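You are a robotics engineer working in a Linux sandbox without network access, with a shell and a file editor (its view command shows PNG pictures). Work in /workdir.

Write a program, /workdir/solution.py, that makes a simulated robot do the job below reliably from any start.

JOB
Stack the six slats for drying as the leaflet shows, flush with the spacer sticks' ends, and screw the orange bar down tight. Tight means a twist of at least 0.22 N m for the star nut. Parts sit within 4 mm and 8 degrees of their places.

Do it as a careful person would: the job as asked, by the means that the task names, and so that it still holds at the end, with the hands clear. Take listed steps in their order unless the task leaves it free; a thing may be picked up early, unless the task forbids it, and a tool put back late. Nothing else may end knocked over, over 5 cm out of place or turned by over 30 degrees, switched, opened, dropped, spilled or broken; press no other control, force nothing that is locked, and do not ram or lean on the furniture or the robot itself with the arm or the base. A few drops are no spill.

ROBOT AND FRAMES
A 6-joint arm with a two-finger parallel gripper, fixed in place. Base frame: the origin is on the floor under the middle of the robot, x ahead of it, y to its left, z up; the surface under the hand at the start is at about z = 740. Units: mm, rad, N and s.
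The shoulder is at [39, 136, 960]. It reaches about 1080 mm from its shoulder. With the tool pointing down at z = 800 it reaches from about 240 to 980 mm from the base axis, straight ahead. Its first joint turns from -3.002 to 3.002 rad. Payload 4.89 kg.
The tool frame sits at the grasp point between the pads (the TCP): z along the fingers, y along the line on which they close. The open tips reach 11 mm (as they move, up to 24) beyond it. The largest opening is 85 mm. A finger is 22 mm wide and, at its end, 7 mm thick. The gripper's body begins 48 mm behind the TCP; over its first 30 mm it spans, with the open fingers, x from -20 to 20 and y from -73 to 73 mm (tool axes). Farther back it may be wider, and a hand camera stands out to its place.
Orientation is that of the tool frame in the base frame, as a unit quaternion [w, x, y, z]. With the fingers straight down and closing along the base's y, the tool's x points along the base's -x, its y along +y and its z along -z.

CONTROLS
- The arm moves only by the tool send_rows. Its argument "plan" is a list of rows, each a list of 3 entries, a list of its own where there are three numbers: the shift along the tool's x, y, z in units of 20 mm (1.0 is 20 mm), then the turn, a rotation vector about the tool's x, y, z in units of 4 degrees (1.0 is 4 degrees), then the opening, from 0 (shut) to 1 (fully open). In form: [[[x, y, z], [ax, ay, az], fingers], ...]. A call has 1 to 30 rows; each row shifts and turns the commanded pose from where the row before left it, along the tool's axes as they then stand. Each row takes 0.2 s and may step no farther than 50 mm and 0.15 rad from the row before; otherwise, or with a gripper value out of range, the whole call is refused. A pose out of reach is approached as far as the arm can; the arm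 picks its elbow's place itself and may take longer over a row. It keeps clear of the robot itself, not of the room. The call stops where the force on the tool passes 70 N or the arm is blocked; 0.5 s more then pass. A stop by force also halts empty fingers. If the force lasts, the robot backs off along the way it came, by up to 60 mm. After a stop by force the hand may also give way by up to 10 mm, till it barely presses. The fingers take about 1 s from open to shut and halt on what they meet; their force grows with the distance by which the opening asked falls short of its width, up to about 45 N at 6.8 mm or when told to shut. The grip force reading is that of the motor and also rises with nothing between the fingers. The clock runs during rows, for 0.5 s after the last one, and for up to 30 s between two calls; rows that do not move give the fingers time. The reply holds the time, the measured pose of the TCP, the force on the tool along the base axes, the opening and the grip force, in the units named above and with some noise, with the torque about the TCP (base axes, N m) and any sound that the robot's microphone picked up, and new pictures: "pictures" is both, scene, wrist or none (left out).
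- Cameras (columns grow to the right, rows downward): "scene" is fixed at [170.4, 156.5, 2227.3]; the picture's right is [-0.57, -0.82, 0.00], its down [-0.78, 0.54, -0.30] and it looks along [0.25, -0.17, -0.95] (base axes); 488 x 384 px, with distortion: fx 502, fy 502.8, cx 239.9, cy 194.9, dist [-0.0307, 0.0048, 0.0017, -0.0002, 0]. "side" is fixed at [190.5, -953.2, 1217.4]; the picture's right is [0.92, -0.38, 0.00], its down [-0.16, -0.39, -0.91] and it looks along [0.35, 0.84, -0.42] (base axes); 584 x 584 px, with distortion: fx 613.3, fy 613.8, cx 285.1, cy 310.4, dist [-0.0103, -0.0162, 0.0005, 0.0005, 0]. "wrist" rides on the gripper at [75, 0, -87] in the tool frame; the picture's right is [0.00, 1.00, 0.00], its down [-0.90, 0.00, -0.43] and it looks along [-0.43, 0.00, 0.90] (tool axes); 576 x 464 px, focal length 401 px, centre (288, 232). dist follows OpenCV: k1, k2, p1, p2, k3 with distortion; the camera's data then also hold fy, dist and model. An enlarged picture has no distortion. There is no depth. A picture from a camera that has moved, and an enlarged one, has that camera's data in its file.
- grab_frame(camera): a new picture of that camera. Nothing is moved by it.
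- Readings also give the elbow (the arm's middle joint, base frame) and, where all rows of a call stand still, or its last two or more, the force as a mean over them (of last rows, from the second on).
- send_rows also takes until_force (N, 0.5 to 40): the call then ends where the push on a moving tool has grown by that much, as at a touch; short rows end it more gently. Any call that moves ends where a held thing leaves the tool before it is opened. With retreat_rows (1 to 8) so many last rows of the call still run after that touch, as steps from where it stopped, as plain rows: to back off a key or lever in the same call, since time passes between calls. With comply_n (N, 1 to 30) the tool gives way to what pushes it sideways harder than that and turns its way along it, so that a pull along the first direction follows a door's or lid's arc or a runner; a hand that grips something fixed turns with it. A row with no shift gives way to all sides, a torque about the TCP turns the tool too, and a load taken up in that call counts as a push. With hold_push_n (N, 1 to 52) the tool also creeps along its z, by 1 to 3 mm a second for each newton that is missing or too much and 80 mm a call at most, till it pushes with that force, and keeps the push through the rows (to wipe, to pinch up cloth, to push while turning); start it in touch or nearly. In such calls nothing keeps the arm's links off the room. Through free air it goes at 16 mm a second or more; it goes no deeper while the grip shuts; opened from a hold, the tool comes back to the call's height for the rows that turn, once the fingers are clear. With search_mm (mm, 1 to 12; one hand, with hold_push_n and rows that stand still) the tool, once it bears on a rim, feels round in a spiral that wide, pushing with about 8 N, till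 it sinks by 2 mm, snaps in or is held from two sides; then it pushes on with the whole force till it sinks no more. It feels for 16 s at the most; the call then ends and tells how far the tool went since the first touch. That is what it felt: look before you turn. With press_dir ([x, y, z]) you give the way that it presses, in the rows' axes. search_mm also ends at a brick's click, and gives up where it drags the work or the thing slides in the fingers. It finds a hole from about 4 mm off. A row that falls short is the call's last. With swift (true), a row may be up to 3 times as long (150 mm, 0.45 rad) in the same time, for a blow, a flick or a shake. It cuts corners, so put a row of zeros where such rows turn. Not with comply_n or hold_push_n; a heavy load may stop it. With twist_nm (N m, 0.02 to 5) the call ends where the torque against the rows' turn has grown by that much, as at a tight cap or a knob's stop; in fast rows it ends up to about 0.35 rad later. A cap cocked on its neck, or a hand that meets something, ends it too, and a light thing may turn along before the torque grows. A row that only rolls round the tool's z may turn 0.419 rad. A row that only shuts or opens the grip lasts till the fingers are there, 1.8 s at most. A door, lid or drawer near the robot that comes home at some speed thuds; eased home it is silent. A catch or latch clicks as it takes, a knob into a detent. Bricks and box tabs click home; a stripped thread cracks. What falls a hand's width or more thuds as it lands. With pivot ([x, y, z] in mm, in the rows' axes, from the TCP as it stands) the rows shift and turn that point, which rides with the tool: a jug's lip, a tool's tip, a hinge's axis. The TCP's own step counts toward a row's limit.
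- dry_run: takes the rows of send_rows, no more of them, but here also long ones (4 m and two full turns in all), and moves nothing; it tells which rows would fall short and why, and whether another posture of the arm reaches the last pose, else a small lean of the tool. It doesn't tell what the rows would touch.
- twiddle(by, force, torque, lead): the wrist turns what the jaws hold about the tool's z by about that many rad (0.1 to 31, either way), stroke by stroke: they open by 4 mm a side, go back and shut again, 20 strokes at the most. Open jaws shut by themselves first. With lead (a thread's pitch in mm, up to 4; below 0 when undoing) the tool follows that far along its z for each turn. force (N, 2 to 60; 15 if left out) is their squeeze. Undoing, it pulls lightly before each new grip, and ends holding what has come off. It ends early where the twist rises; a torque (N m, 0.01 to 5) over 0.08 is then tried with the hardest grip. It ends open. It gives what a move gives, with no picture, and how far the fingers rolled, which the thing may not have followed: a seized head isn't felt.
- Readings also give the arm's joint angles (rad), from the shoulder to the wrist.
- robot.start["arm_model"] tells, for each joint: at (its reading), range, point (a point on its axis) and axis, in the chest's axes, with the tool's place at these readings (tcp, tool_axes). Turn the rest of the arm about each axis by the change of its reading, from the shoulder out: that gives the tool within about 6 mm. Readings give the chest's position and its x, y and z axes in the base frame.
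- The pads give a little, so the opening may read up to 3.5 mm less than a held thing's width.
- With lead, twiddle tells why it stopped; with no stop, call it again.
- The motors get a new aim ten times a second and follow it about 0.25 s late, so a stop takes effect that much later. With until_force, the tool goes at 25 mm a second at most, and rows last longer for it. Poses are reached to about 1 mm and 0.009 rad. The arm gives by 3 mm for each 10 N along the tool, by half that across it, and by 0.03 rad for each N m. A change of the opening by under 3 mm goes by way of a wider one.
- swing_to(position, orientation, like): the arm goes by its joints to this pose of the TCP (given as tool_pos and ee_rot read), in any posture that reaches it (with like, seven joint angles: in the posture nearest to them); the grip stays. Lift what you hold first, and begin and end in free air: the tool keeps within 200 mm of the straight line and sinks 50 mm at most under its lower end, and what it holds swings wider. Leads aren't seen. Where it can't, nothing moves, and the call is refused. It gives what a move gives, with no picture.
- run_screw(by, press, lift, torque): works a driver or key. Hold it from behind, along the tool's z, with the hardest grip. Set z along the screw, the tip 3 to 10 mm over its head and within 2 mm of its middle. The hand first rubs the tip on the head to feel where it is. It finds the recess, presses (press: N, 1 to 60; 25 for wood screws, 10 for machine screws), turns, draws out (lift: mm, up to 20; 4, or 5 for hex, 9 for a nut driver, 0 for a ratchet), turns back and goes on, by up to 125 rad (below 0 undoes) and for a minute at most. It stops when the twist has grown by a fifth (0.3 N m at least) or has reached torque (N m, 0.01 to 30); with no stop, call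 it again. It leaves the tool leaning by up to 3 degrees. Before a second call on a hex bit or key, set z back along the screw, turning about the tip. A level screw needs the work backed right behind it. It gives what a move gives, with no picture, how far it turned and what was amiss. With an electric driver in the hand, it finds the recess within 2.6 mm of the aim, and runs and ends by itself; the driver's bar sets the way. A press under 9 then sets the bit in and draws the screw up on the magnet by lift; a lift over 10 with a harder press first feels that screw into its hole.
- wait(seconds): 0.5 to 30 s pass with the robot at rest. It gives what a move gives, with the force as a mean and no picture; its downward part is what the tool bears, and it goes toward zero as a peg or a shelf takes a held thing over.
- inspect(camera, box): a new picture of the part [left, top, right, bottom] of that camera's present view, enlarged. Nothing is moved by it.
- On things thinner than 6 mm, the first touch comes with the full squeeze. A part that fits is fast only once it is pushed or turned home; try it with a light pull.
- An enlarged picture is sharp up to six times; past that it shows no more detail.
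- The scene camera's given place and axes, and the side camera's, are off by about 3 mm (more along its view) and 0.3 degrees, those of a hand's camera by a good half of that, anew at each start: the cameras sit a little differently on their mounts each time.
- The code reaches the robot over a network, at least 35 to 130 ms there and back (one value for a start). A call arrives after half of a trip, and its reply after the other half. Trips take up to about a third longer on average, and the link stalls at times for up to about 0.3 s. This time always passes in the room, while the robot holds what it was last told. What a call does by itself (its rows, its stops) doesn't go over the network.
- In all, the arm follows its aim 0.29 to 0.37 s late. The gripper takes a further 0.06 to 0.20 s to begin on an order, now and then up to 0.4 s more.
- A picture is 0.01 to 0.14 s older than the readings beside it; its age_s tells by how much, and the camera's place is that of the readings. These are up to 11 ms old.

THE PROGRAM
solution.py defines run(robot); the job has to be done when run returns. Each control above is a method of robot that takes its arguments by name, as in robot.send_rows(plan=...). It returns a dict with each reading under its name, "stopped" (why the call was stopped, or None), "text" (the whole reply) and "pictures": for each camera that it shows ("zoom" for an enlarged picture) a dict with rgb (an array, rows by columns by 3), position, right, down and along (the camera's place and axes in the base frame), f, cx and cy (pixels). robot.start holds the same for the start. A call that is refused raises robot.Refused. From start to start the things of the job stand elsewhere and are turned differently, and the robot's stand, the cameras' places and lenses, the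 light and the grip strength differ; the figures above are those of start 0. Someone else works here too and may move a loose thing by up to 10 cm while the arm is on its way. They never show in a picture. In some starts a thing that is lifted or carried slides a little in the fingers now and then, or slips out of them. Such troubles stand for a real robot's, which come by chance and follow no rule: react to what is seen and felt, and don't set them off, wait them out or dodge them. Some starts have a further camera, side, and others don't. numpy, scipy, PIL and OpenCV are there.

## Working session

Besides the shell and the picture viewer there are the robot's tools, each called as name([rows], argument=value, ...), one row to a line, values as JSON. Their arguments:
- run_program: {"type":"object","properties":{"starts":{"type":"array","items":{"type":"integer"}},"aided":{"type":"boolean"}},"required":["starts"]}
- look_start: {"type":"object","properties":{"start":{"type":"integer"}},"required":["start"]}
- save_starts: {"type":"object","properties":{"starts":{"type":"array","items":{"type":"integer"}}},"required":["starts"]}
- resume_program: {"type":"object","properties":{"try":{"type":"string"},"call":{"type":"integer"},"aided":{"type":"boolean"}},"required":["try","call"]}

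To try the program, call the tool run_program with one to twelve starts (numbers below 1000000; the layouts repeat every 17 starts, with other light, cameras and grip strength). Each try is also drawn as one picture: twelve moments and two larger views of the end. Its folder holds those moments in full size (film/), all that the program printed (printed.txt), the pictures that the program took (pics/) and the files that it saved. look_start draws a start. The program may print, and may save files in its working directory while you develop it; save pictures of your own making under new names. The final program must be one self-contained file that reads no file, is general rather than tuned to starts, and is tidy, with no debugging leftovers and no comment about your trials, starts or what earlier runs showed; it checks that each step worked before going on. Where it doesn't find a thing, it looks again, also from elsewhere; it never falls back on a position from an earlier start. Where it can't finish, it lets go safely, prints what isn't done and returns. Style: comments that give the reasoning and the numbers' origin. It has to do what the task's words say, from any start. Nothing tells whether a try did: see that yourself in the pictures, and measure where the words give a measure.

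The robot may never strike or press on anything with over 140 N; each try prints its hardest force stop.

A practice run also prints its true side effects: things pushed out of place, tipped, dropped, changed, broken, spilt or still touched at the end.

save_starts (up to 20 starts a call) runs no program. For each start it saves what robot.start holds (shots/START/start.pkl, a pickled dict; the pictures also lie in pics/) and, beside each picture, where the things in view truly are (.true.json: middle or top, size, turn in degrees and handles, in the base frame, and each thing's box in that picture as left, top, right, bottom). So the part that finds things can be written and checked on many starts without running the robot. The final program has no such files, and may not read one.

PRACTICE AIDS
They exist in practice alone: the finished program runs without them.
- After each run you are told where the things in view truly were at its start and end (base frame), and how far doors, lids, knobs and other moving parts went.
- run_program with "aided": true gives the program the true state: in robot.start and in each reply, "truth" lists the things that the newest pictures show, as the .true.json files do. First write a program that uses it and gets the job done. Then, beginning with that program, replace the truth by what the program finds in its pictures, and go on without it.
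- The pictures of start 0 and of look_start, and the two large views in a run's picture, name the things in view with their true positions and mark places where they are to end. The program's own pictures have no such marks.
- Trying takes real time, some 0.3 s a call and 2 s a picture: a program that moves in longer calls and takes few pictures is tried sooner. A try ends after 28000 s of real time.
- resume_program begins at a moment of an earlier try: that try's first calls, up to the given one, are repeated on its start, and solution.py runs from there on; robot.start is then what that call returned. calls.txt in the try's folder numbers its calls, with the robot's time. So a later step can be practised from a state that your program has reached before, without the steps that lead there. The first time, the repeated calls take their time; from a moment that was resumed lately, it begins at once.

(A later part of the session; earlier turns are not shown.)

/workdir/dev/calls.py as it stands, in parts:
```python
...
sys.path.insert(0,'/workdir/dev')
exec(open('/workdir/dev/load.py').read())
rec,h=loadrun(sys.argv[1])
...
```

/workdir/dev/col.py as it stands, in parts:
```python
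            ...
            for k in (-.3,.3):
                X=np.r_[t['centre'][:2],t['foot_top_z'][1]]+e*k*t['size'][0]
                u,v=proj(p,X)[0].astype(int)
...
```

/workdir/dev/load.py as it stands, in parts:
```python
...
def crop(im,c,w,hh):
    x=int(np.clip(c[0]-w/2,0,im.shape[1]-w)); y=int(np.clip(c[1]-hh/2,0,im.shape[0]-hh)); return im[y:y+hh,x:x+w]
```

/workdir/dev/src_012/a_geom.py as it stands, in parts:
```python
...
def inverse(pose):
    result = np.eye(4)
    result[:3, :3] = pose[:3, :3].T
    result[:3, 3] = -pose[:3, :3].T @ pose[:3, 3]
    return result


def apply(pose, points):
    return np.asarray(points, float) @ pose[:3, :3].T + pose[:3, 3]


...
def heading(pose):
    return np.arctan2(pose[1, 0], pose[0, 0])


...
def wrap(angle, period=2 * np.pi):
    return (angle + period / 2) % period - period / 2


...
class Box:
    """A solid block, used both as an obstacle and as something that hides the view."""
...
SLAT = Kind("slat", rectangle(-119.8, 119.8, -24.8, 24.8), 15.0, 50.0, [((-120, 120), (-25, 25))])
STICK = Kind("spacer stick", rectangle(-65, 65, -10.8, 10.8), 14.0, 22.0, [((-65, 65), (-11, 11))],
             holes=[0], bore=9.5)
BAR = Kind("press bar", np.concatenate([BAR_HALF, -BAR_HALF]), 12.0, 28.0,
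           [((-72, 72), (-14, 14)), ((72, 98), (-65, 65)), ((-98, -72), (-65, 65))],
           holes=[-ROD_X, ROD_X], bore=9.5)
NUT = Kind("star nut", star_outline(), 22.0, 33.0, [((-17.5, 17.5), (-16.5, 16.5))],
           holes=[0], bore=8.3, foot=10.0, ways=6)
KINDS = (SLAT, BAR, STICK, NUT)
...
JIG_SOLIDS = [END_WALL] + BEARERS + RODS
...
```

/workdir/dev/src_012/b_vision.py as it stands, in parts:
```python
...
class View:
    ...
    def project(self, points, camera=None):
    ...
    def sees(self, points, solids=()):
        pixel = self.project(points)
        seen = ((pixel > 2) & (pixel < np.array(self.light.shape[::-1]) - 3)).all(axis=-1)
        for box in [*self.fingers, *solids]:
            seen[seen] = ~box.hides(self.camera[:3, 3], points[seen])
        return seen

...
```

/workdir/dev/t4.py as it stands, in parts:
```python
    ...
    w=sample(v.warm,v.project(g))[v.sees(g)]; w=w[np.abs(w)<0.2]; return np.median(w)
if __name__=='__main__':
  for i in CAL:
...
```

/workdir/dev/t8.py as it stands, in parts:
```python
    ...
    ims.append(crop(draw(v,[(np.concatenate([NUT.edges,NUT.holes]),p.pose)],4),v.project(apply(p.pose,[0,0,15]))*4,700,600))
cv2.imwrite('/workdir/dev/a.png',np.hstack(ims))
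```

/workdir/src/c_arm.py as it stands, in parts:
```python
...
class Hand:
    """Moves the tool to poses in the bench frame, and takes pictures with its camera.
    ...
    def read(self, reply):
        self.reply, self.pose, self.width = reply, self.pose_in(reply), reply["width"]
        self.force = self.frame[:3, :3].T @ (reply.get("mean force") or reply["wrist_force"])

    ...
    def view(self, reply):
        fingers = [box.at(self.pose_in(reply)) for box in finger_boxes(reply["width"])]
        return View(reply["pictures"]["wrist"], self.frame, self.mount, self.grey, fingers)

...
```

run_program(starts=[0,1,3,6,7,12], aided=true)

```text
start 0: the program ran to its end; ended at 664 s after 287 calls; force stops 0; side effects: none; picture: runs/013_start0/film.png
truly, at the start (base frame, mm): fresh sawn slat middle [531.0, 185.0, 747.0], turned 3.0 degrees; fresh sawn slat middle [523.0, -253.0, 747.0], turned 2.0 degrees; spacer stick middle [697.0, 131.0, 747.0], turned -78.0 degrees; spacer stick middle [747.0, -308.0, 747.0], turned -139.0 degrees; fresh sawn slat middle [485.0, 264.0, 747.0], turned 3.0 degrees; fresh sawn slat middle [471.0, -335.0, 747.0], turned -6.0 degrees; spacer stick middle [851.0, 262.0, 747.0], turned 2.0 degrees; spacer stick middle [556.0, -190.0, 747.0], turned -4.0 degrees; fresh sawn slat middle [554.0, 380.0, 747.0], turned 5.0 degrees; fresh sawn slat middle [478.0, -472.0, 747.0], turned -20.0 degrees; press bar middle [446.0, -38.0, 746.0], turned -86.0 degrees; star nut middle [400.0, 111.0, 751.0], turned 38.0 degrees; star nut middle [427.0, -179.0, 751.0], turned 95.0 degrees
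truly, at the end (base frame, mm): fresh sawn slat middle [531.0, 185.0, 747.0], turned 3.0 degrees; fresh sawn slat middle [548.0, -30.0, 792.0], turned 49.0 degrees; spacer stick middle [539.0, 334.0, 756.0], turned 171.0 degrees; spacer stick middle [473.0, 275.0, 747.0], turned 138.0 degrees; fresh sawn slat middle [409.0, 121.0, 766.0], turned -61.0 degrees; fresh sawn slat middle [560.0, -84.0, 776.0], turned 44.0 degrees; spacer stick middle [851.0, 262.0, 747.0], turned 2.0 degrees; spacer stick middle [556.0, -190.0, 747.0], turned -4.0 degrees; fresh sawn slat middle [554.0, 380.0, 747.0], turned 5.0 degrees; fresh sawn slat middle [641.0, -35.0, 771.0], turned -90.0 degrees; press bar middle [446.0, -39.0, 746.0], turned -86.0 degrees; star nut middle [383.0, 109.0, 753.0], turned 37.0 degrees; star nut middle [564.0, -184.0, 765.0], turned -56.0 degrees
truly, parts that move: workshop door lever turns from 0 (shut) to 40 (open) degrees: -0 at the start, -0 to -0 on the way, -0 at the end; brown mailer left inner wall turns from 90 (shut) to 0 (open) degrees: 0 at the start, 0 to 0 on the way, 0 at the end; brown mailer left wall top turns from 90 (shut) to 0 (open) degrees: 0 at the start, 0 to 0 on the way, 0 at the end; brown mailer left outer wall turns from 90 (shut) to 0 (open) degrees: 0 at the start, 0 to 0 on the way, 0 at the end
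drag slat F [1.4 0.1 2.8] moved [-0.9  9.  -0. ] yaw 0 tilt 0
drag spacer stick F [0.2 0.2 2.2] moved [-0.1 12.  -0. ] yaw 0 tilt 0
drag press bar F [ 0.8 -1.6  2.4] moved [ 1.  -0.1  0. ] yaw 0 tilt 0
drag star nut F [ 0.2 -0.5  2.9] moved [-0. 11.  0.] yaw 0 tilt 0
drop star nut [ 276. -150.] []
drop spacer stick [-272. -106.] []
drop slat [-175. -150.] [([-157.0, -191.0, 766.0], 170)]
drop spacer stick [-216. -101.] []
drop slat [ 14. -35.] [([-3.0, -49.0, 792.0], 86), ([-0.0, 41.0, 771.0], 0)]
setback the arm fell short of its aim
Done.

start 1: the program ran to its end; ended at 871 s after 380 calls; force stops 0; side effects: none; picture: runs/013_start1/film.png
truly, at the start (base frame, mm): fresh sawn slat middle [136.0, 688.0, 747.0], turned 43.0 degrees; fresh sawn slat middle [444.0, 379.0, 747.0], turned 47.0 degrees; spacer stick middle [295.0, 906.0, 747.0], turned 129.0 degrees; spacer stick middle [747.0, 442.0, 747.0], turned 110.0 degrees; fresh sawn slat middle [87.0, 766.0, 747.0], turned 52.0 degrees; fresh sawn slat middle [503.0, 330.0, 747.0], turned 46.0 degrees; spacer stick middle [235.0, 849.0, 747.0], turned 131.0 degrees; spacer stick middle [638.0, 490.0, 747.0], turned 57.0 degrees; fresh sawn slat middle [7.0, 824.0, 747.0], turned -128.0 degrees; fresh sawn slat middle [614.0, 228.0, 747.0], turned -95.0 degrees; press bar middle [292.0, 439.0, 746.0], turned -41.0 degrees; star nut middle [186.0, 644.0, 751.0], turned 59.0 degrees; star nut middle [424.0, 730.0, 751.0], turned 45.0 degrees
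truly, at the end (base frame, mm): fresh sawn slat middle [353.0, 431.0, 761.0], turned -169.0 degrees; fresh sawn slat middle [444.0, 379.0, 747.0], turned 47.0 degrees; spacer stick middle [133.0, 837.0, 747.0], turned -44.0 degrees; spacer stick middle [324.0, 640.0, 786.0], turned 50.0 degrees; fresh sawn slat middle [406.0, 640.0, 771.0], turned 135.0 degrees; fresh sawn slat middle [55.0, 752.0, 763.0], turned -10.0 degrees; spacer stick middle [439.0, 552.0, 786.0], turned 48.0 degrees; spacer stick middle [318.0, 673.0, 786.0], turned 45.0 degrees; fresh sawn slat middle [7.0, 824.0, 747.0], turned -128.0 degrees; fresh sawn slat middle [350.0, 582.0, 771.0], turned -45.0 degrees; press bar middle [293.0, 440.0, 746.0], turned -41.0 degrees; star nut middle [46.0, 783.0, 753.0], turned 161.0 degrees; star nut middle [424.0, 732.0, 751.0], turned 45.0 degrees
truly, parts that move: workshop door lever turns from 0 (shut) to 40 (open) degrees: -0 at the start, -0 to -0 on the way, -0 at the end; brown mailer left inner wall turns from 90 (shut) to 0 (open) degrees: 0 at the start, 0 to 0 on the way, 0 at the end; brown mailer left wall top turns from 90 (shut) to 0 (open) degrees: 0 at the start, 0 to 0 on the way, 0 at the end; brown mailer left outer wall turns from 90 (shut) to 0 (open) degrees: 0 at the start, 0 to 0 on the way, 0 at the end; brown mailer left lid wing turns from 90 (shut) to 0 (open) degrees: 0 at the start, 0 to 0 on the way, 0 at the end
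drag slat F [ 0.6  0.6 -0.2] moved [0. 0. 0.] yaw 0 tilt 0
drag spacer stick F [ 0.9 -0.8  3.5] moved [0.4 5.  0. ] yaw 1 tilt 0
drag press bar F [ 1.3 -2.3  4.3] moved [ 0.1  1.4 -0. ] yaw 0 tilt 0
drag star nut F [-0.3 -0.7  3.2] moved [-0.5  1.9 -0. ] yaw 0 tilt 0
drop star nut [-244. -112.] []
drop spacer stick [-48.   6.] [([-58.0, -18.0, 786.0], 0), ([-86.0, 1.0, 786.0], 0)]
setback stopped in row 9: the held thing left the tool
drop star nut [-330.  -93.] [([-350.0, -95.0, 751.0], 0)]
drop spacer stick [-330.  -50.] [([-333.0, -13.0, 747.0], 0)]
drop slat [  60. -147.] [([110.0, -145.0, 761.0], 2)]
drop slat [-330. -109.] [([-328.0, -129.0, 763.0], 16), ([-413.0, -112.0, 747.0], 0)]
Done.

start 3: the program ran to its end; ended at 958 s after 385 calls; force stops 0; side effects: none; picture: runs/013_start3/film.png
truly, at the start (base frame, mm): fresh sawn slat middle [336.0, 598.0, 747.0], turned 46.0 degrees; fresh sawn slat middle [633.0, 279.0, 747.0], turned 44.0 degrees; spacer stick middle [495.0, 671.0, 747.0], turned -134.0 degrees; spacer stick middle [772.0, 445.0, 747.0], turned -27.0 degrees; fresh sawn slat middle [265.0, 628.0, 747.0], turned 42.0 degrees; fresh sawn slat middle [691.0, 221.0, 747.0], turned 46.0 degrees; spacer stick middle [412.0, 833.0, 747.0], turned 135.0 degrees; spacer stick middle [891.0, 459.0, 747.0], turned -22.0 degrees; fresh sawn slat middle [236.0, 737.0, 747.0], turned 48.0 degrees; fresh sawn slat middle [765.0, 156.0, 747.0], turned 44.0 degrees; press bar middle [411.0, 392.0, 746.0], turned -50.0 degrees; star nut middle [369.0, 762.0, 751.0], turned -45.0 degrees; star nut middle [601.0, 345.0, 751.0], turned 74.0 degrees; workshop door lever middle [-130.0, 538.0, 1021.0], turned to -0.0 degrees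 (shut 0.0, open 40.0); workshop door middle [-334.0, 334.0, 999.0], turned to 0.0 degrees (shut 0.0, open 100.0)
truly, at the end (base frame, mm): fresh sawn slat middle [336.0, 598.0, 747.0], turned 46.0 degrees; fresh sawn slat middle [879.0, 309.0, 747.0], turned -95.0 degrees; spacer stick middle [593.0, 308.0, 747.0], turned 60.0 degrees; spacer stick middle [779.0, 457.0, 747.0], turned -26.0 degrees; fresh sawn slat middle [682.0, 368.0, 757.0], turned -159.0 degrees; fresh sawn slat middle [691.0, 222.0, 747.0], turned 46.0 degrees; spacer stick middle [521.0, 419.0, 752.0], turned 29.0 degrees; spacer stick middle [891.0, 459.0, 747.0], turned -22.0 degrees; fresh sawn slat middle [493.0, 509.0, 774.0], turned -131.0 degrees; fresh sawn slat middle [585.0, 533.0, 771.0], turned -45.0 degrees; press bar middle [573.0, 529.0, 785.0], turned -126.0 degrees; star nut middle [660.0, 465.0, 790.0], turned 82.0 degrees; star nut middle [398.0, 325.0, 756.0], turned 150.0 degrees
truly, parts that move: workshop door lever turns from 0 (shut) to 40 (open) degrees: -0 at the start, -0 to -0 on the way, -0 at the end; workshop door turns from 0 (shut) to 100 (open) degrees: 0 at the start, 0 to 0 on the way, 0 at the end; brown mailer left inner wall turns from 90 (shut) to 0 (open) degrees: 0 at the start, 0 to 0 on the way, 0 at the end; brown mailer left wall top turns from 90 (shut) to 0 (open) degrees: 0 at the start, 0 to 0 on the way, 0 at the end; brown mailer left outer wall turns from 90 (shut) to 0 (open) degrees: 0 at the start, 0 to 0 on the way, 0 at the end
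drag slat F [ 2.  -0.3  1.6] moved [0. 0. 0.] yaw 0 tilt 0
drag spacer stick F [ 0.8 -1.8  3.5] moved [ 0.7 11.6 -0. ] yaw 0 tilt 0
drag press bar F [0.1 4.  5.9] moved [ 0.6  0.8 -0. ] yaw 0 tilt 0
drag star nut F [ 0.1 -0.8  3.1] moved [-0.1 11.3 -0. ] yaw 0 tilt 0
drop star nut [130.  40.] [([102.0, 47.0, 790.0], 0)]
drop spacer stick [ 160. -129.] [([139.0, -109.0, 751.0], 176)]
setback the arm fell short of its aim
drop star nut [-20.  -0.] []
setback the arm fell short of its aim
drop slat [314.  40.] [([368.0, 90.0, 747.0], 180)]
drop press bar [-10.   4.] [([-4.0, 30.0, 785.0], 1)]
setback the arm fell short of its aim
Done.

start 6: the program ran to its end; ended at 833 s after 353 calls; force stops 0; side effects: none; picture: runs/013_start6/film.png
truly, at the start (base frame, mm): fresh sawn slat middle [343.0, 458.0, 747.0], turned 51.0 degrees; fresh sawn slat middle [650.0, 144.0, 747.0], turned 45.0 degrees; spacer stick middle [518.0, 589.0, 747.0], turned -26.0 degrees; spacer stick middle [742.0, 433.0, 747.0], turned 124.0 degrees; fresh sawn slat middle [302.0, 547.0, 747.0], turned 41.0 degrees; fresh sawn slat middle [720.0, 109.0, 747.0], turned 47.0 degrees; spacer stick middle [512.0, 758.0, 747.0], turned 95.0 degrees; spacer stick middle [948.0, 335.0, 747.0], turned -157.0 degrees; fresh sawn slat middle [237.0, 630.0, 747.0], turned -145.0 degrees; fresh sawn slat middle [820.0, 22.0, 747.0], turned -150.0 degrees; press bar middle [486.0, 294.0, 746.0], turned -46.0 degrees; star nut middle [392.0, 397.0, 751.0], turned -97.0 degrees; star nut middle [565.0, 164.0, 751.0], turned 39.0 degrees; workshop door lever middle [-94.0, 432.0, 1021.0], turned to -0.0 degrees (shut 0.0, open 40.0)
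truly, at the end (base frame, mm): fresh sawn slat middle [568.0, 367.0, 790.0], turned -175.0 degrees; fresh sawn slat middle [650.0, 144.0, 747.0], turned 45.0 degrees; spacer stick middle [518.0, 589.0, 747.0], turned -26.0 degrees; spacer stick middle [540.0, 176.0, 751.0], turned 48.0 degrees; fresh sawn slat middle [619.0, 427.0, 771.0], turned -45.0 degrees; fresh sawn slat middle [720.0, 109.0, 747.0], turned 47.0 degrees; spacer stick middle [247.0, 518.0, 747.0], turned 178.0 degrees; spacer stick middle [947.0, 337.0, 747.0], turned -158.0 degrees; fresh sawn slat middle [701.0, 144.0, 773.0], turned 168.0 degrees; fresh sawn slat middle [801.0, 251.0, 762.0], turned 48.0 degrees; press bar middle [225.0, 500.0, 759.0], turned 141.0 degrees; star nut middle [198.0, 458.0, 751.0], turned -73.0 degrees; star nut middle [563.0, 159.0, 751.0], turned 16.0 degrees
truly, parts that move: workshop door lever turns from 0 (shut) to 40 (open) degrees: -0 at the start, -0 to -0 on the way, -0 at the end; brown mailer left inner wall turns from 90 (shut) to 0 (open) degrees: 0 at the start, 0 to 0 on the way, 0 at the end; brown mailer left wall top turns from 90 (shut) to 0 (open) degrees: 0 at the start, 0 to 0 on the way, 0 at the end; brown mailer left outer wall turns from 90 (shut) to 0 (open) degrees: 0 at the start, 0 to 0 on the way, 0 at the end; brown mailer left front ear turns from 90 (shut) to 0 (open) degrees: -0 at the start, -0 to -0 on the way, -0 at the end
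drag slat F [ 0.8 -0.8 -0.5] moved [0. 0. 0.] yaw 0 tilt 0
drag press bar F [-1.1 -2.5  4.4] moved [ 0.6  3.5 -0. ] yaw 0 tilt 0
drag star nut F [ 0.8 -2.1  5.2] moved [ 0.3 13.   0. ] yaw 0 tilt 0
do the arm fell short of its aim
drop star nut [-27. -15.] []
drop spacer stick [ 149. -150.] [([124.0, -192.0, 751.0], 90)]
drop slat [ -4. -47.] [([-8.0, -67.0, 774.0], 8), ([1.0, 40.0, 771.0], 0)]
setback the fingers met something at the star nut
drop spacer stick [-306. -150.] [([-326.0, -160.0, 747.0], 180)]
setback the arm fell short of its aim
drop press bar [-330. -150.] [([-331.0, -145.0, 760.0], 1)]
drop slat [ 298. -116.] [([223.0, -138.0, 747.0], 0), ([297.0, -113.0, 747.0], 0), ([259.0, -102.0, 773.0], 9)]
Done.

start 7: the program ran to its end; ended at 859 s after 338 calls; force stops 0; side effects: kiln slat was dropped, not set down; kiln slat was dropped, not set down; kiln bar was dropped, not set down; picture: runs/013_start7/film.png
truly, at the start (base frame, mm): fresh sawn slat middle [361.0, 476.0, 747.0], turned 48.0 degrees; fresh sawn slat middle [643.0, 167.0, 747.0], turned 44.0 degrees; spacer stick middle [488.0, 595.0, 747.0], turned -48.0 degrees; spacer stick middle [815.0, 352.0, 747.0], turned -71.0 degrees; fresh sawn slat middle [298.0, 553.0, 747.0], turned 46.0 degrees; fresh sawn slat middle [706.0, 107.0, 747.0], turned -140.0 degrees; spacer stick middle [635.0, 557.0, 747.0], turned -56.0 degrees; spacer stick middle [924.0, 263.0, 747.0], turned 82.0 degrees; fresh sawn slat middle [285.0, 665.0, 747.0], turned 36.0 degrees; fresh sawn slat middle [827.0, 43.0, 747.0], turned 29.0 degrees; press bar middle [466.0, 279.0, 746.0], turned -44.0 degrees; star nut middle [381.0, 401.0, 751.0], turned -44.0 degrees; star nut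 middle [537.0, 160.0, 751.0], turned 53.0 degrees
truly, at the end (base frame, mm): fresh sawn slat middle [361.0, 476.0, 747.0], turned 48.0 degrees; fresh sawn slat middle [643.0, 167.0, 747.0], turned 44.0 degrees; spacer stick middle [579.0, 356.0, 771.0], turned 89.0 degrees; spacer stick middle [815.0, 352.0, 747.0], turned -71.0 degrees; fresh sawn slat middle [298.0, 553.0, 747.0], turned 46.0 degrees; fresh sawn slat middle [608.0, 194.0, 756.0], turned -136.0 degrees; spacer stick middle [524.0, 375.0, 759.0], turned -101.0 degrees; spacer stick middle [924.0, 263.0, 747.0], turned 82.0 degrees; fresh sawn slat middle [619.0, 427.0, 771.0], turned -45.0 degrees; fresh sawn slat middle [270.0, 583.0, 772.0], turned 51.0 degrees; press bar middle [284.0, 595.0, 759.0], turned -151.0 degrees; star nut middle [572.0, 380.0, 757.0], turned -44.0 degrees; star nut middle [235.0, 611.0, 751.0], turned 84.0 degrees
truly, parts that move: brown mailer left inner wall turns from 90 (shut) to 0 (open) degrees: 0 at the start, 0 to 0 on the way, 0 at the end; brown mailer left wall top turns from 90 (shut) to 0 (open) degrees: 0 at the start, 0 to 0 on the way, 0 at the end; brown mailer left outer wall turns from 90 (shut) to 0 (open) degrees: 0 at the start, 0 to 0 on the way, 0 at the end
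drag slat F [ 2.  -0.9  2.3] moved [0.5 0.9 0. ] yaw 0 tilt 0
drag press bar F [ 0.3 -1.8  3.1] moved [0.7 2.1 0. ] yaw 0 tilt 0
drag star nut F [ 1.3 -0.9  3.5] moved [ 0.1 14.1  0. ] yaw 0 tilt 0
drop star nut [ -2. -24.] [([3.0, -27.0, 757.0], 180)]
drop spacer stick [-16. -45.] [([-28.0, -44.0, 767.0], 23)]
setback the arm fell short of its aim
drop star nut [ 152. -130.] []
drop spacer stick [55. 30.] [([23.0, -39.0, 771.0], 164)]
setback stopped in row 17: the held thing left the tool
drop press bar [-330.  -59.] [([-354.0, -78.0, 759.0], 8)]
drop slat [-330.  -95.] [([-315.0, -97.0, 747.0], 0), ([-356.0, -96.0, 772.0], 8)]
Done.

start 12: the program ran to its end; ended at 1038 s after 437 calls; force stops 0; side effects: kiln slat was dropped, not set down; kiln slat was dropped, not set down; kiln bar was dropped, not set down; picture: runs/013_start12/film.png
truly, at the start (base frame, mm): fresh sawn slat middle [368.0, 555.0, 747.0], turned 44.0 degrees; fresh sawn slat middle [665.0, 237.0, 747.0], turned 46.0 degrees; spacer stick middle [440.0, 702.0, 747.0], turned -45.0 degrees; spacer stick middle [802.0, 371.0, 747.0], turned -46.0 degrees; fresh sawn slat middle [306.0, 606.0, 747.0], turned 47.0 degrees; fresh sawn slat middle [708.0, 169.0, 747.0], turned 49.0 degrees; spacer stick middle [523.0, 713.0, 747.0], turned -46.0 degrees; spacer stick middle [965.0, 427.0, 747.0], turned 44.0 degrees; fresh sawn slat middle [329.0, 794.0, 747.0], turned 28.0 degrees; fresh sawn slat middle [941.0, 203.0, 747.0], turned -149.0 degrees; press bar middle [465.0, 341.0, 746.0], turned 143.0 degrees; star nut middle [338.0, 417.0, 751.0], turned -46.0 degrees; star nut middle [557.0, 218.0, 751.0], turned 51.0 degrees
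truly, at the end (base frame, mm): fresh sawn slat middle [322.0, 688.0, 762.0], turned -44.0 degrees; fresh sawn slat middle [384.0, 526.0, 747.0], turned 38.0 degrees; spacer stick middle [530.0, 531.0, 786.0], turned 45.0 degrees; spacer stick middle [365.0, 667.0, 747.0], turned -150.0 degrees; fresh sawn slat middle [562.0, 441.0, 771.0], turned -45.0 degrees; fresh sawn slat middle [504.0, 431.0, 780.0], turned -168.0 degrees; spacer stick middle [650.0, 410.0, 786.0], turned 45.0 degrees; spacer stick middle [965.0, 427.0, 747.0], turned 44.0 degrees; fresh sawn slat middle [329.0, 794.0, 747.0], turned 28.0 degrees; fresh sawn slat middle [619.0, 499.0, 771.0], turned 135.0 degrees; press bar middle [371.0, 764.0, 764.0], turned -19.0 degrees; star nut middle [551.0, 509.0, 762.0], turned 108.0 degrees; star nut middle [596.0, 469.0, 762.0], turned -46.0 degrees
truly, parts that move: workshop door lever turns from 0 (shut) to 40 (open) degrees: -0 at the start, -0 to -0 on the way, -0 at the end; brown mailer left inner wall turns from 90 (shut) to 0 (open) degrees: 0 at the start, 0 to 0 on the way, 0 at the end; brown mailer left wall top turns from 90 (shut) to 0 (open) degrees: 0 at the start, 0 to 0 on the way, 0 at the end; brown mailer left back ear turns from 90 (shut) to 0 (open) degrees: 0 at the start, 0 to 0 on the way, 0 at the end
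drag spacer stick F [0.1 0.4 2.5] moved [-0.1  9.9 -0. ] yaw 1 tilt 0
drag press bar F [ 0.7 -1.7  2.9] moved [0.2 1.4 0. ] yaw 0 tilt 0
drag star nut F [-0.1 -1.1  2.9] moved [ 0.7  2.1 -0. ] yaw 0 tilt 0
drop star nut [-27. -15.] [([5.0, 3.0, 762.0], 90)]
drop spacer stick [-135. -150.] [([-153.0, -150.0, 747.0], 0)]
drop slat [ -4. -47.] [([1.0, -41.0, 771.0], 0), ([-17.0, -62.0, 787.0], 12), ([1.0, 40.0, 771.0], 0)]
setback the arm fell short of its aim
drop spacer stick [-233.  -19.] [([-298.0, -20.0, 747.0], 180)]
drop slat [-330.  -37.] [([-343.0, -36.0, 762.0], 0)]
setback the arm fell short of its aim
drop slat [-120.  -69.] [([-185.0, -106.0, 747.0], 180), ([-33.0, -89.0, 780.0], 16)]
Done.
```

```bash
cd /workdir; grep -h "SETBACK" runs/013_*/log.txt | cut -c1-200; ls -la runs/013_start3/ | head -20; grep -B3 "fell short" runs/013_start6/log.txt | cut -c1-220 | head -20
```

```text
[180] SETBACK in take the arm fell short of its aim call 85 (-219.0,-128.7,820.5|[-133.4  120.8   -0.2])
[471] SETBACK in take the fingers met something at the star nut call 203 (148.4,-174.3,783.1|[  46.5 -173.7    0.1])
total 40780
drwxr-xr-x  4 agent agent     4096 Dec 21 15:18 .
drwxr-xr-x 33 agent agent     4096 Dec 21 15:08 ..
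-rw-r--r--  1 agent agent 40277818 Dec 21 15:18 D.pkl
-rw-r--r--  1 agent agent     8320 Jan  1  1970 calls.txt
drwxr-xr-x  2 agent agent     4096 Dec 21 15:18 film
-rw-r--r--  1 agent agent  1351572 Jan  1  1970 film.png
-rw-r--r--  1 agent agent     4321 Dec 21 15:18 log.txt
drwxr-xr-x  2 agent agent    12288 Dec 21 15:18 pics
-rw-r--r--  1 agent agent      641 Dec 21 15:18 printed.txt
-rw-r--r--  1 agent agent        5 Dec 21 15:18 rec.pkl
-rw-r--r--  1 agent agent    70955 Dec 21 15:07 solution.py
[167]     feel True (1.8,40.7,764.3|[0. 0. 0.]) err [0.7 0.7] F [-0.6 -0.5  1.1]
[168]   let go (1.8,40.7,764.3|[0. 0. 0.])
[173]   seen (-1.4,40.1,764.0|[ 0. -0. -0.]) sup 0.67 truth-est [ 2.2 -0.1 -0.5] yaw 0.0 tilt 0 call 82
[180] SETBACK in take the arm fell short of its aim call 85 (-219.0,-128.7,820.5|[-133.4  120.8   -0.2])
```

```bash
cd /workdir; cat > dev/drops.py <<'E'
exec(open('/workdir/dev/load.py').read())
KN={k.name:k for k in KINDS}; TN={'fresh sawn slat':SLAT,'spacer stick':STICK,'press bar':BAR,'star nut':NUT}
def cases(pat='013'):
    for f in sorted(glob.glob(f'/workdir/runs/{pat}_start*/D.pkl')):
        for i,d in enumerate(pickle.load(open(f,'rb'))):
            class R: start=d['survey'][0]
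            h=Hand(R); h.frame,h.mount,h.grey=d['frame'],d['mount'],d['grey']
            T={}
            for r in d['close']+d['survey']:
                for t in r['truth']:
                    if t['name'] in TN: T[(t['name'],tuple(np.round(np.array(t['centre'])/3)))]=(TN[t['name']],apply(inverse(h.frame),t['centre']),wrap(np.radians(t['yaw'])-heading(h.frame)),t['tilt'],t['foot_top_z'])
            d['truth']=list(T.values()); d['h']=h; d['name']=f.split('/')[-2][4:]+f'.{i}'; d['kind']=KN[d['kind']]
            d['room']=[Box(*np.outer(a,[-1,1]),p) for a,p in d['room']]
            kn=[(KN[n],p) for n,p in d['known']+d['stack']]
            d['new']=[t for t in d['truth'] if not any(k is t[0] and np.linalg.norm(apply(p,[0,0,k.height/2])-t[1])<4 for k,p in kn)]
            yield d
if __name__=='__main__':
    tiles=[]
    for d in cases():
        print(d['name'],d['kind'].name,len(d['close']),[(t[0].name[-4:],t[1].round().astype(int).tolist(),t[3]) for t in d['new']])
        for t in d['new']:
            if t[0] is NUT and d['kind'] is NUT or (t[0] is BAR and d['kind'] is BAR and 0):
                vs=[d['h'].view(r) for r in d['close']+d['survey']]; vs=[v for v in vs if v.sees(t[1][None],JIG_SOLIDS)[0]]
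                if vs:
                    im=cv2.resize(crop(vs[0].picture['rgb'][:,:,::-1],vs[0].project(t[1]),90,90),None,fx=2,fy=2,interpolation=cv2.INTER_CUBIC); cv2.putText(im,f"{d['name']} {t[3]}",(2,12),0,.45,(0,255,255)); tiles.append(im)
    while len(tiles)%6: tiles.append(tiles[0]*0)
    cv2.imwrite('dev/a.png',np.vstack([np.hstack(tiles[i:i+6]) for i in range(0,len(tiles),6)]))
E
python3 dev/drops.py
```

```text
start0.0 star nut 4 [(' nut', [148, -36, 765], 180)]
start0.1 spacer stick 4 [('tick', [-361, -71, 766], 90), (' nut', [148, -36, 765], 180)]
start0.2 slat 4 [('tick', [-370, -61, 756], 161), ('slat', [-157, -191, 766], 170), (' nut', [-145, -217, 753], 10), (' nut', [148, -36, 765], 180)]
start0.3 spacer stick 4 [('tick', [-370, -61, 756], 161), ('tick', [-311, -127, 747], 0), (' nut', [-145, -217, 753], 10), (' nut', [148, -36, 765], 180)]
start0.4 slat 4 [('slat', [-3, -49, 792], 86), ('tick', [-370, -61, 756], 161), (' nut', [-145, -217, 753], 10), (' nut', [148, -36, 765], 180)]
start1.0 star nut 4 [(' nut', [-369, 40, 751], 0)]
start1.1 spacer stick 4 [('tick', [-58, -18, 786], 0)]
start1.2 star nut 4 [(' nut', [-350, -95, 751], 0)]
start1.3 spacer stick 4 [('tick', [-333, -13, 747], 0), (' nut', [-358, -110, 751], 0)]
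start1.4 slat 4 [('slat', [110, -145, 761], 2)]
start1.5 slat 4 [('slat', [-328, -129, 763], 16), (' bar', [61, -181, 746], 0), (' nut', [-356, -113, 753], 16)]
start12.0 star nut 4 [(' nut', [5, 3, 762], 90)]
start12.1 spacer stick 4 [('tick', [-153, -150, 747], 0), (' nut', [-137, -217, 751], 0), (' nut', [5, 3, 762], 90)]
start12.2 slat 4 [('slat', [-17, -62, 787], 12), (' nut', [5, 3, 762], 90)]
start12.3 spacer stick 4 [('tick', [-298, -20, 747], 180), (' nut', [-55, -1, 762], 63), (' nut', [5, 3, 762], 90)]
start12.4 slat 4 [('slat', [-343, -36, 762], 0), (' nut', [-55, -1, 762], 63), (' nut', [5, 3, 762], 90)]
start12.5 slat 4 [('slat', [-185, -106, 747], 180), ('tick', [-298, -20, 747], 180), ('slat', [-413, 44, 747], 0), (' nut', [-55, -1, 762], 64), (' nut', [5, 3, 762], 90)]
start3.0 star nut 4 [(' nut', [102, 47, 790], 0)]
start3.1 spacer stick 4 [('tick', [139, -109, 751], 176), (' nut', [102, 47, 790], 0), (' nut', [163, -66, 751], 0)]
start3.2 star nut 4 [('tick', [139, -109, 751], 176), ('slat', [-49, -36, 775], 167), ('slat', [2, 40, 771], 0), (' nut', [16, -238, 756], 90)]
start3.3 slat 4 [('slat', [368, 90, 747], 180), ('tick', [139, -109, 751], 176), ('slat', [-49, -40, 774], 167), ('slat', [3, 41, 771], 0), (' nut', [103, 46, 790], 0), (' nut', [16, -238, 756], 90)]
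start3.4 press bar 4 [('tick', [139, -109, 751], 176), ('slat', [-46, -42, 774], 167), ('slat', [2, 42, 771], 0), (' bar', [-4, 30, 785], 1), (' nut', [16, -238, 756], 90)]
start6.0 star nut 4 [(' nut', [-317, -202, 751], 0)]
start6.1 spacer stick 4 [('tick', [124, -192, 751], 90), (' nut', [149, -174, 751], 0)]
start6.2 slat 4 [('slat', [-8, -67, 774], 8), ('tick', [124, -192, 751], 90)]
start6.3 spacer stick 4 [('tick', [124, -192, 751], 90), ('tick', [-326, -160, 747], 180), (' nut', [-314, -204, 751], 0)]
start6.4 press bar 4 [('slat', [7, -39, 790], 100), ('tick', [124, -192, 751], 90), (' bar', [-331, -145, 760], 1)]
start6.5 slat 4 [('slat', [7, -39, 790], 100), ('tick', [123, -193, 751], 90), ('tick', [-326, -159, 747], 180), ('slat', [259, -102, 773], 9), (' bar', [-329, -187, 759], 7), (' nut', [-319, -236, 751], 0), (' nut', [151, -189, 751], 0)]
start7.0 star nut 4 [(' nut', [3, -27, 757], 180)]
start7.1 spacer stick 4 [('tick', [-28, -44, 767], 23), (' nut', [3, -26, 757], 180)]
start7.2 star nut 4 [('slat', [202, -127, 747], 0), ('tick', [-28, -44, 767], 23), (' nut', [3, -26, 757], 180), (' nut', [62, -165, 768], 90)]
start7.3 spacer stick 4 [('slat', [202, -127, 747], 0), ('tick', [23, -39, 771], 164), ('tick', [-29, -64, 759], 17), (' nut', [1, -26, 757], 180), (' nut', [62, -165, 768], 90)]
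start7.4 press bar 3 [('slat', [202, -127, 747], 0), ('tick', [-29, -64, 759], 17), (' bar', [-354, -78, 759], 8), (' nut', [1, -26, 757], 180), (' nut', [-401, -101, 751], 0)]
start7.5 slat 3 [('slat', [202, -127, 747], 0), ('slat', [-315, -97, 747], 0), ('slat', [-356, -96, 772], 8), (' bar', [-355, -77, 759], 8), (' nut', [1, -26, 757], 180)]
```

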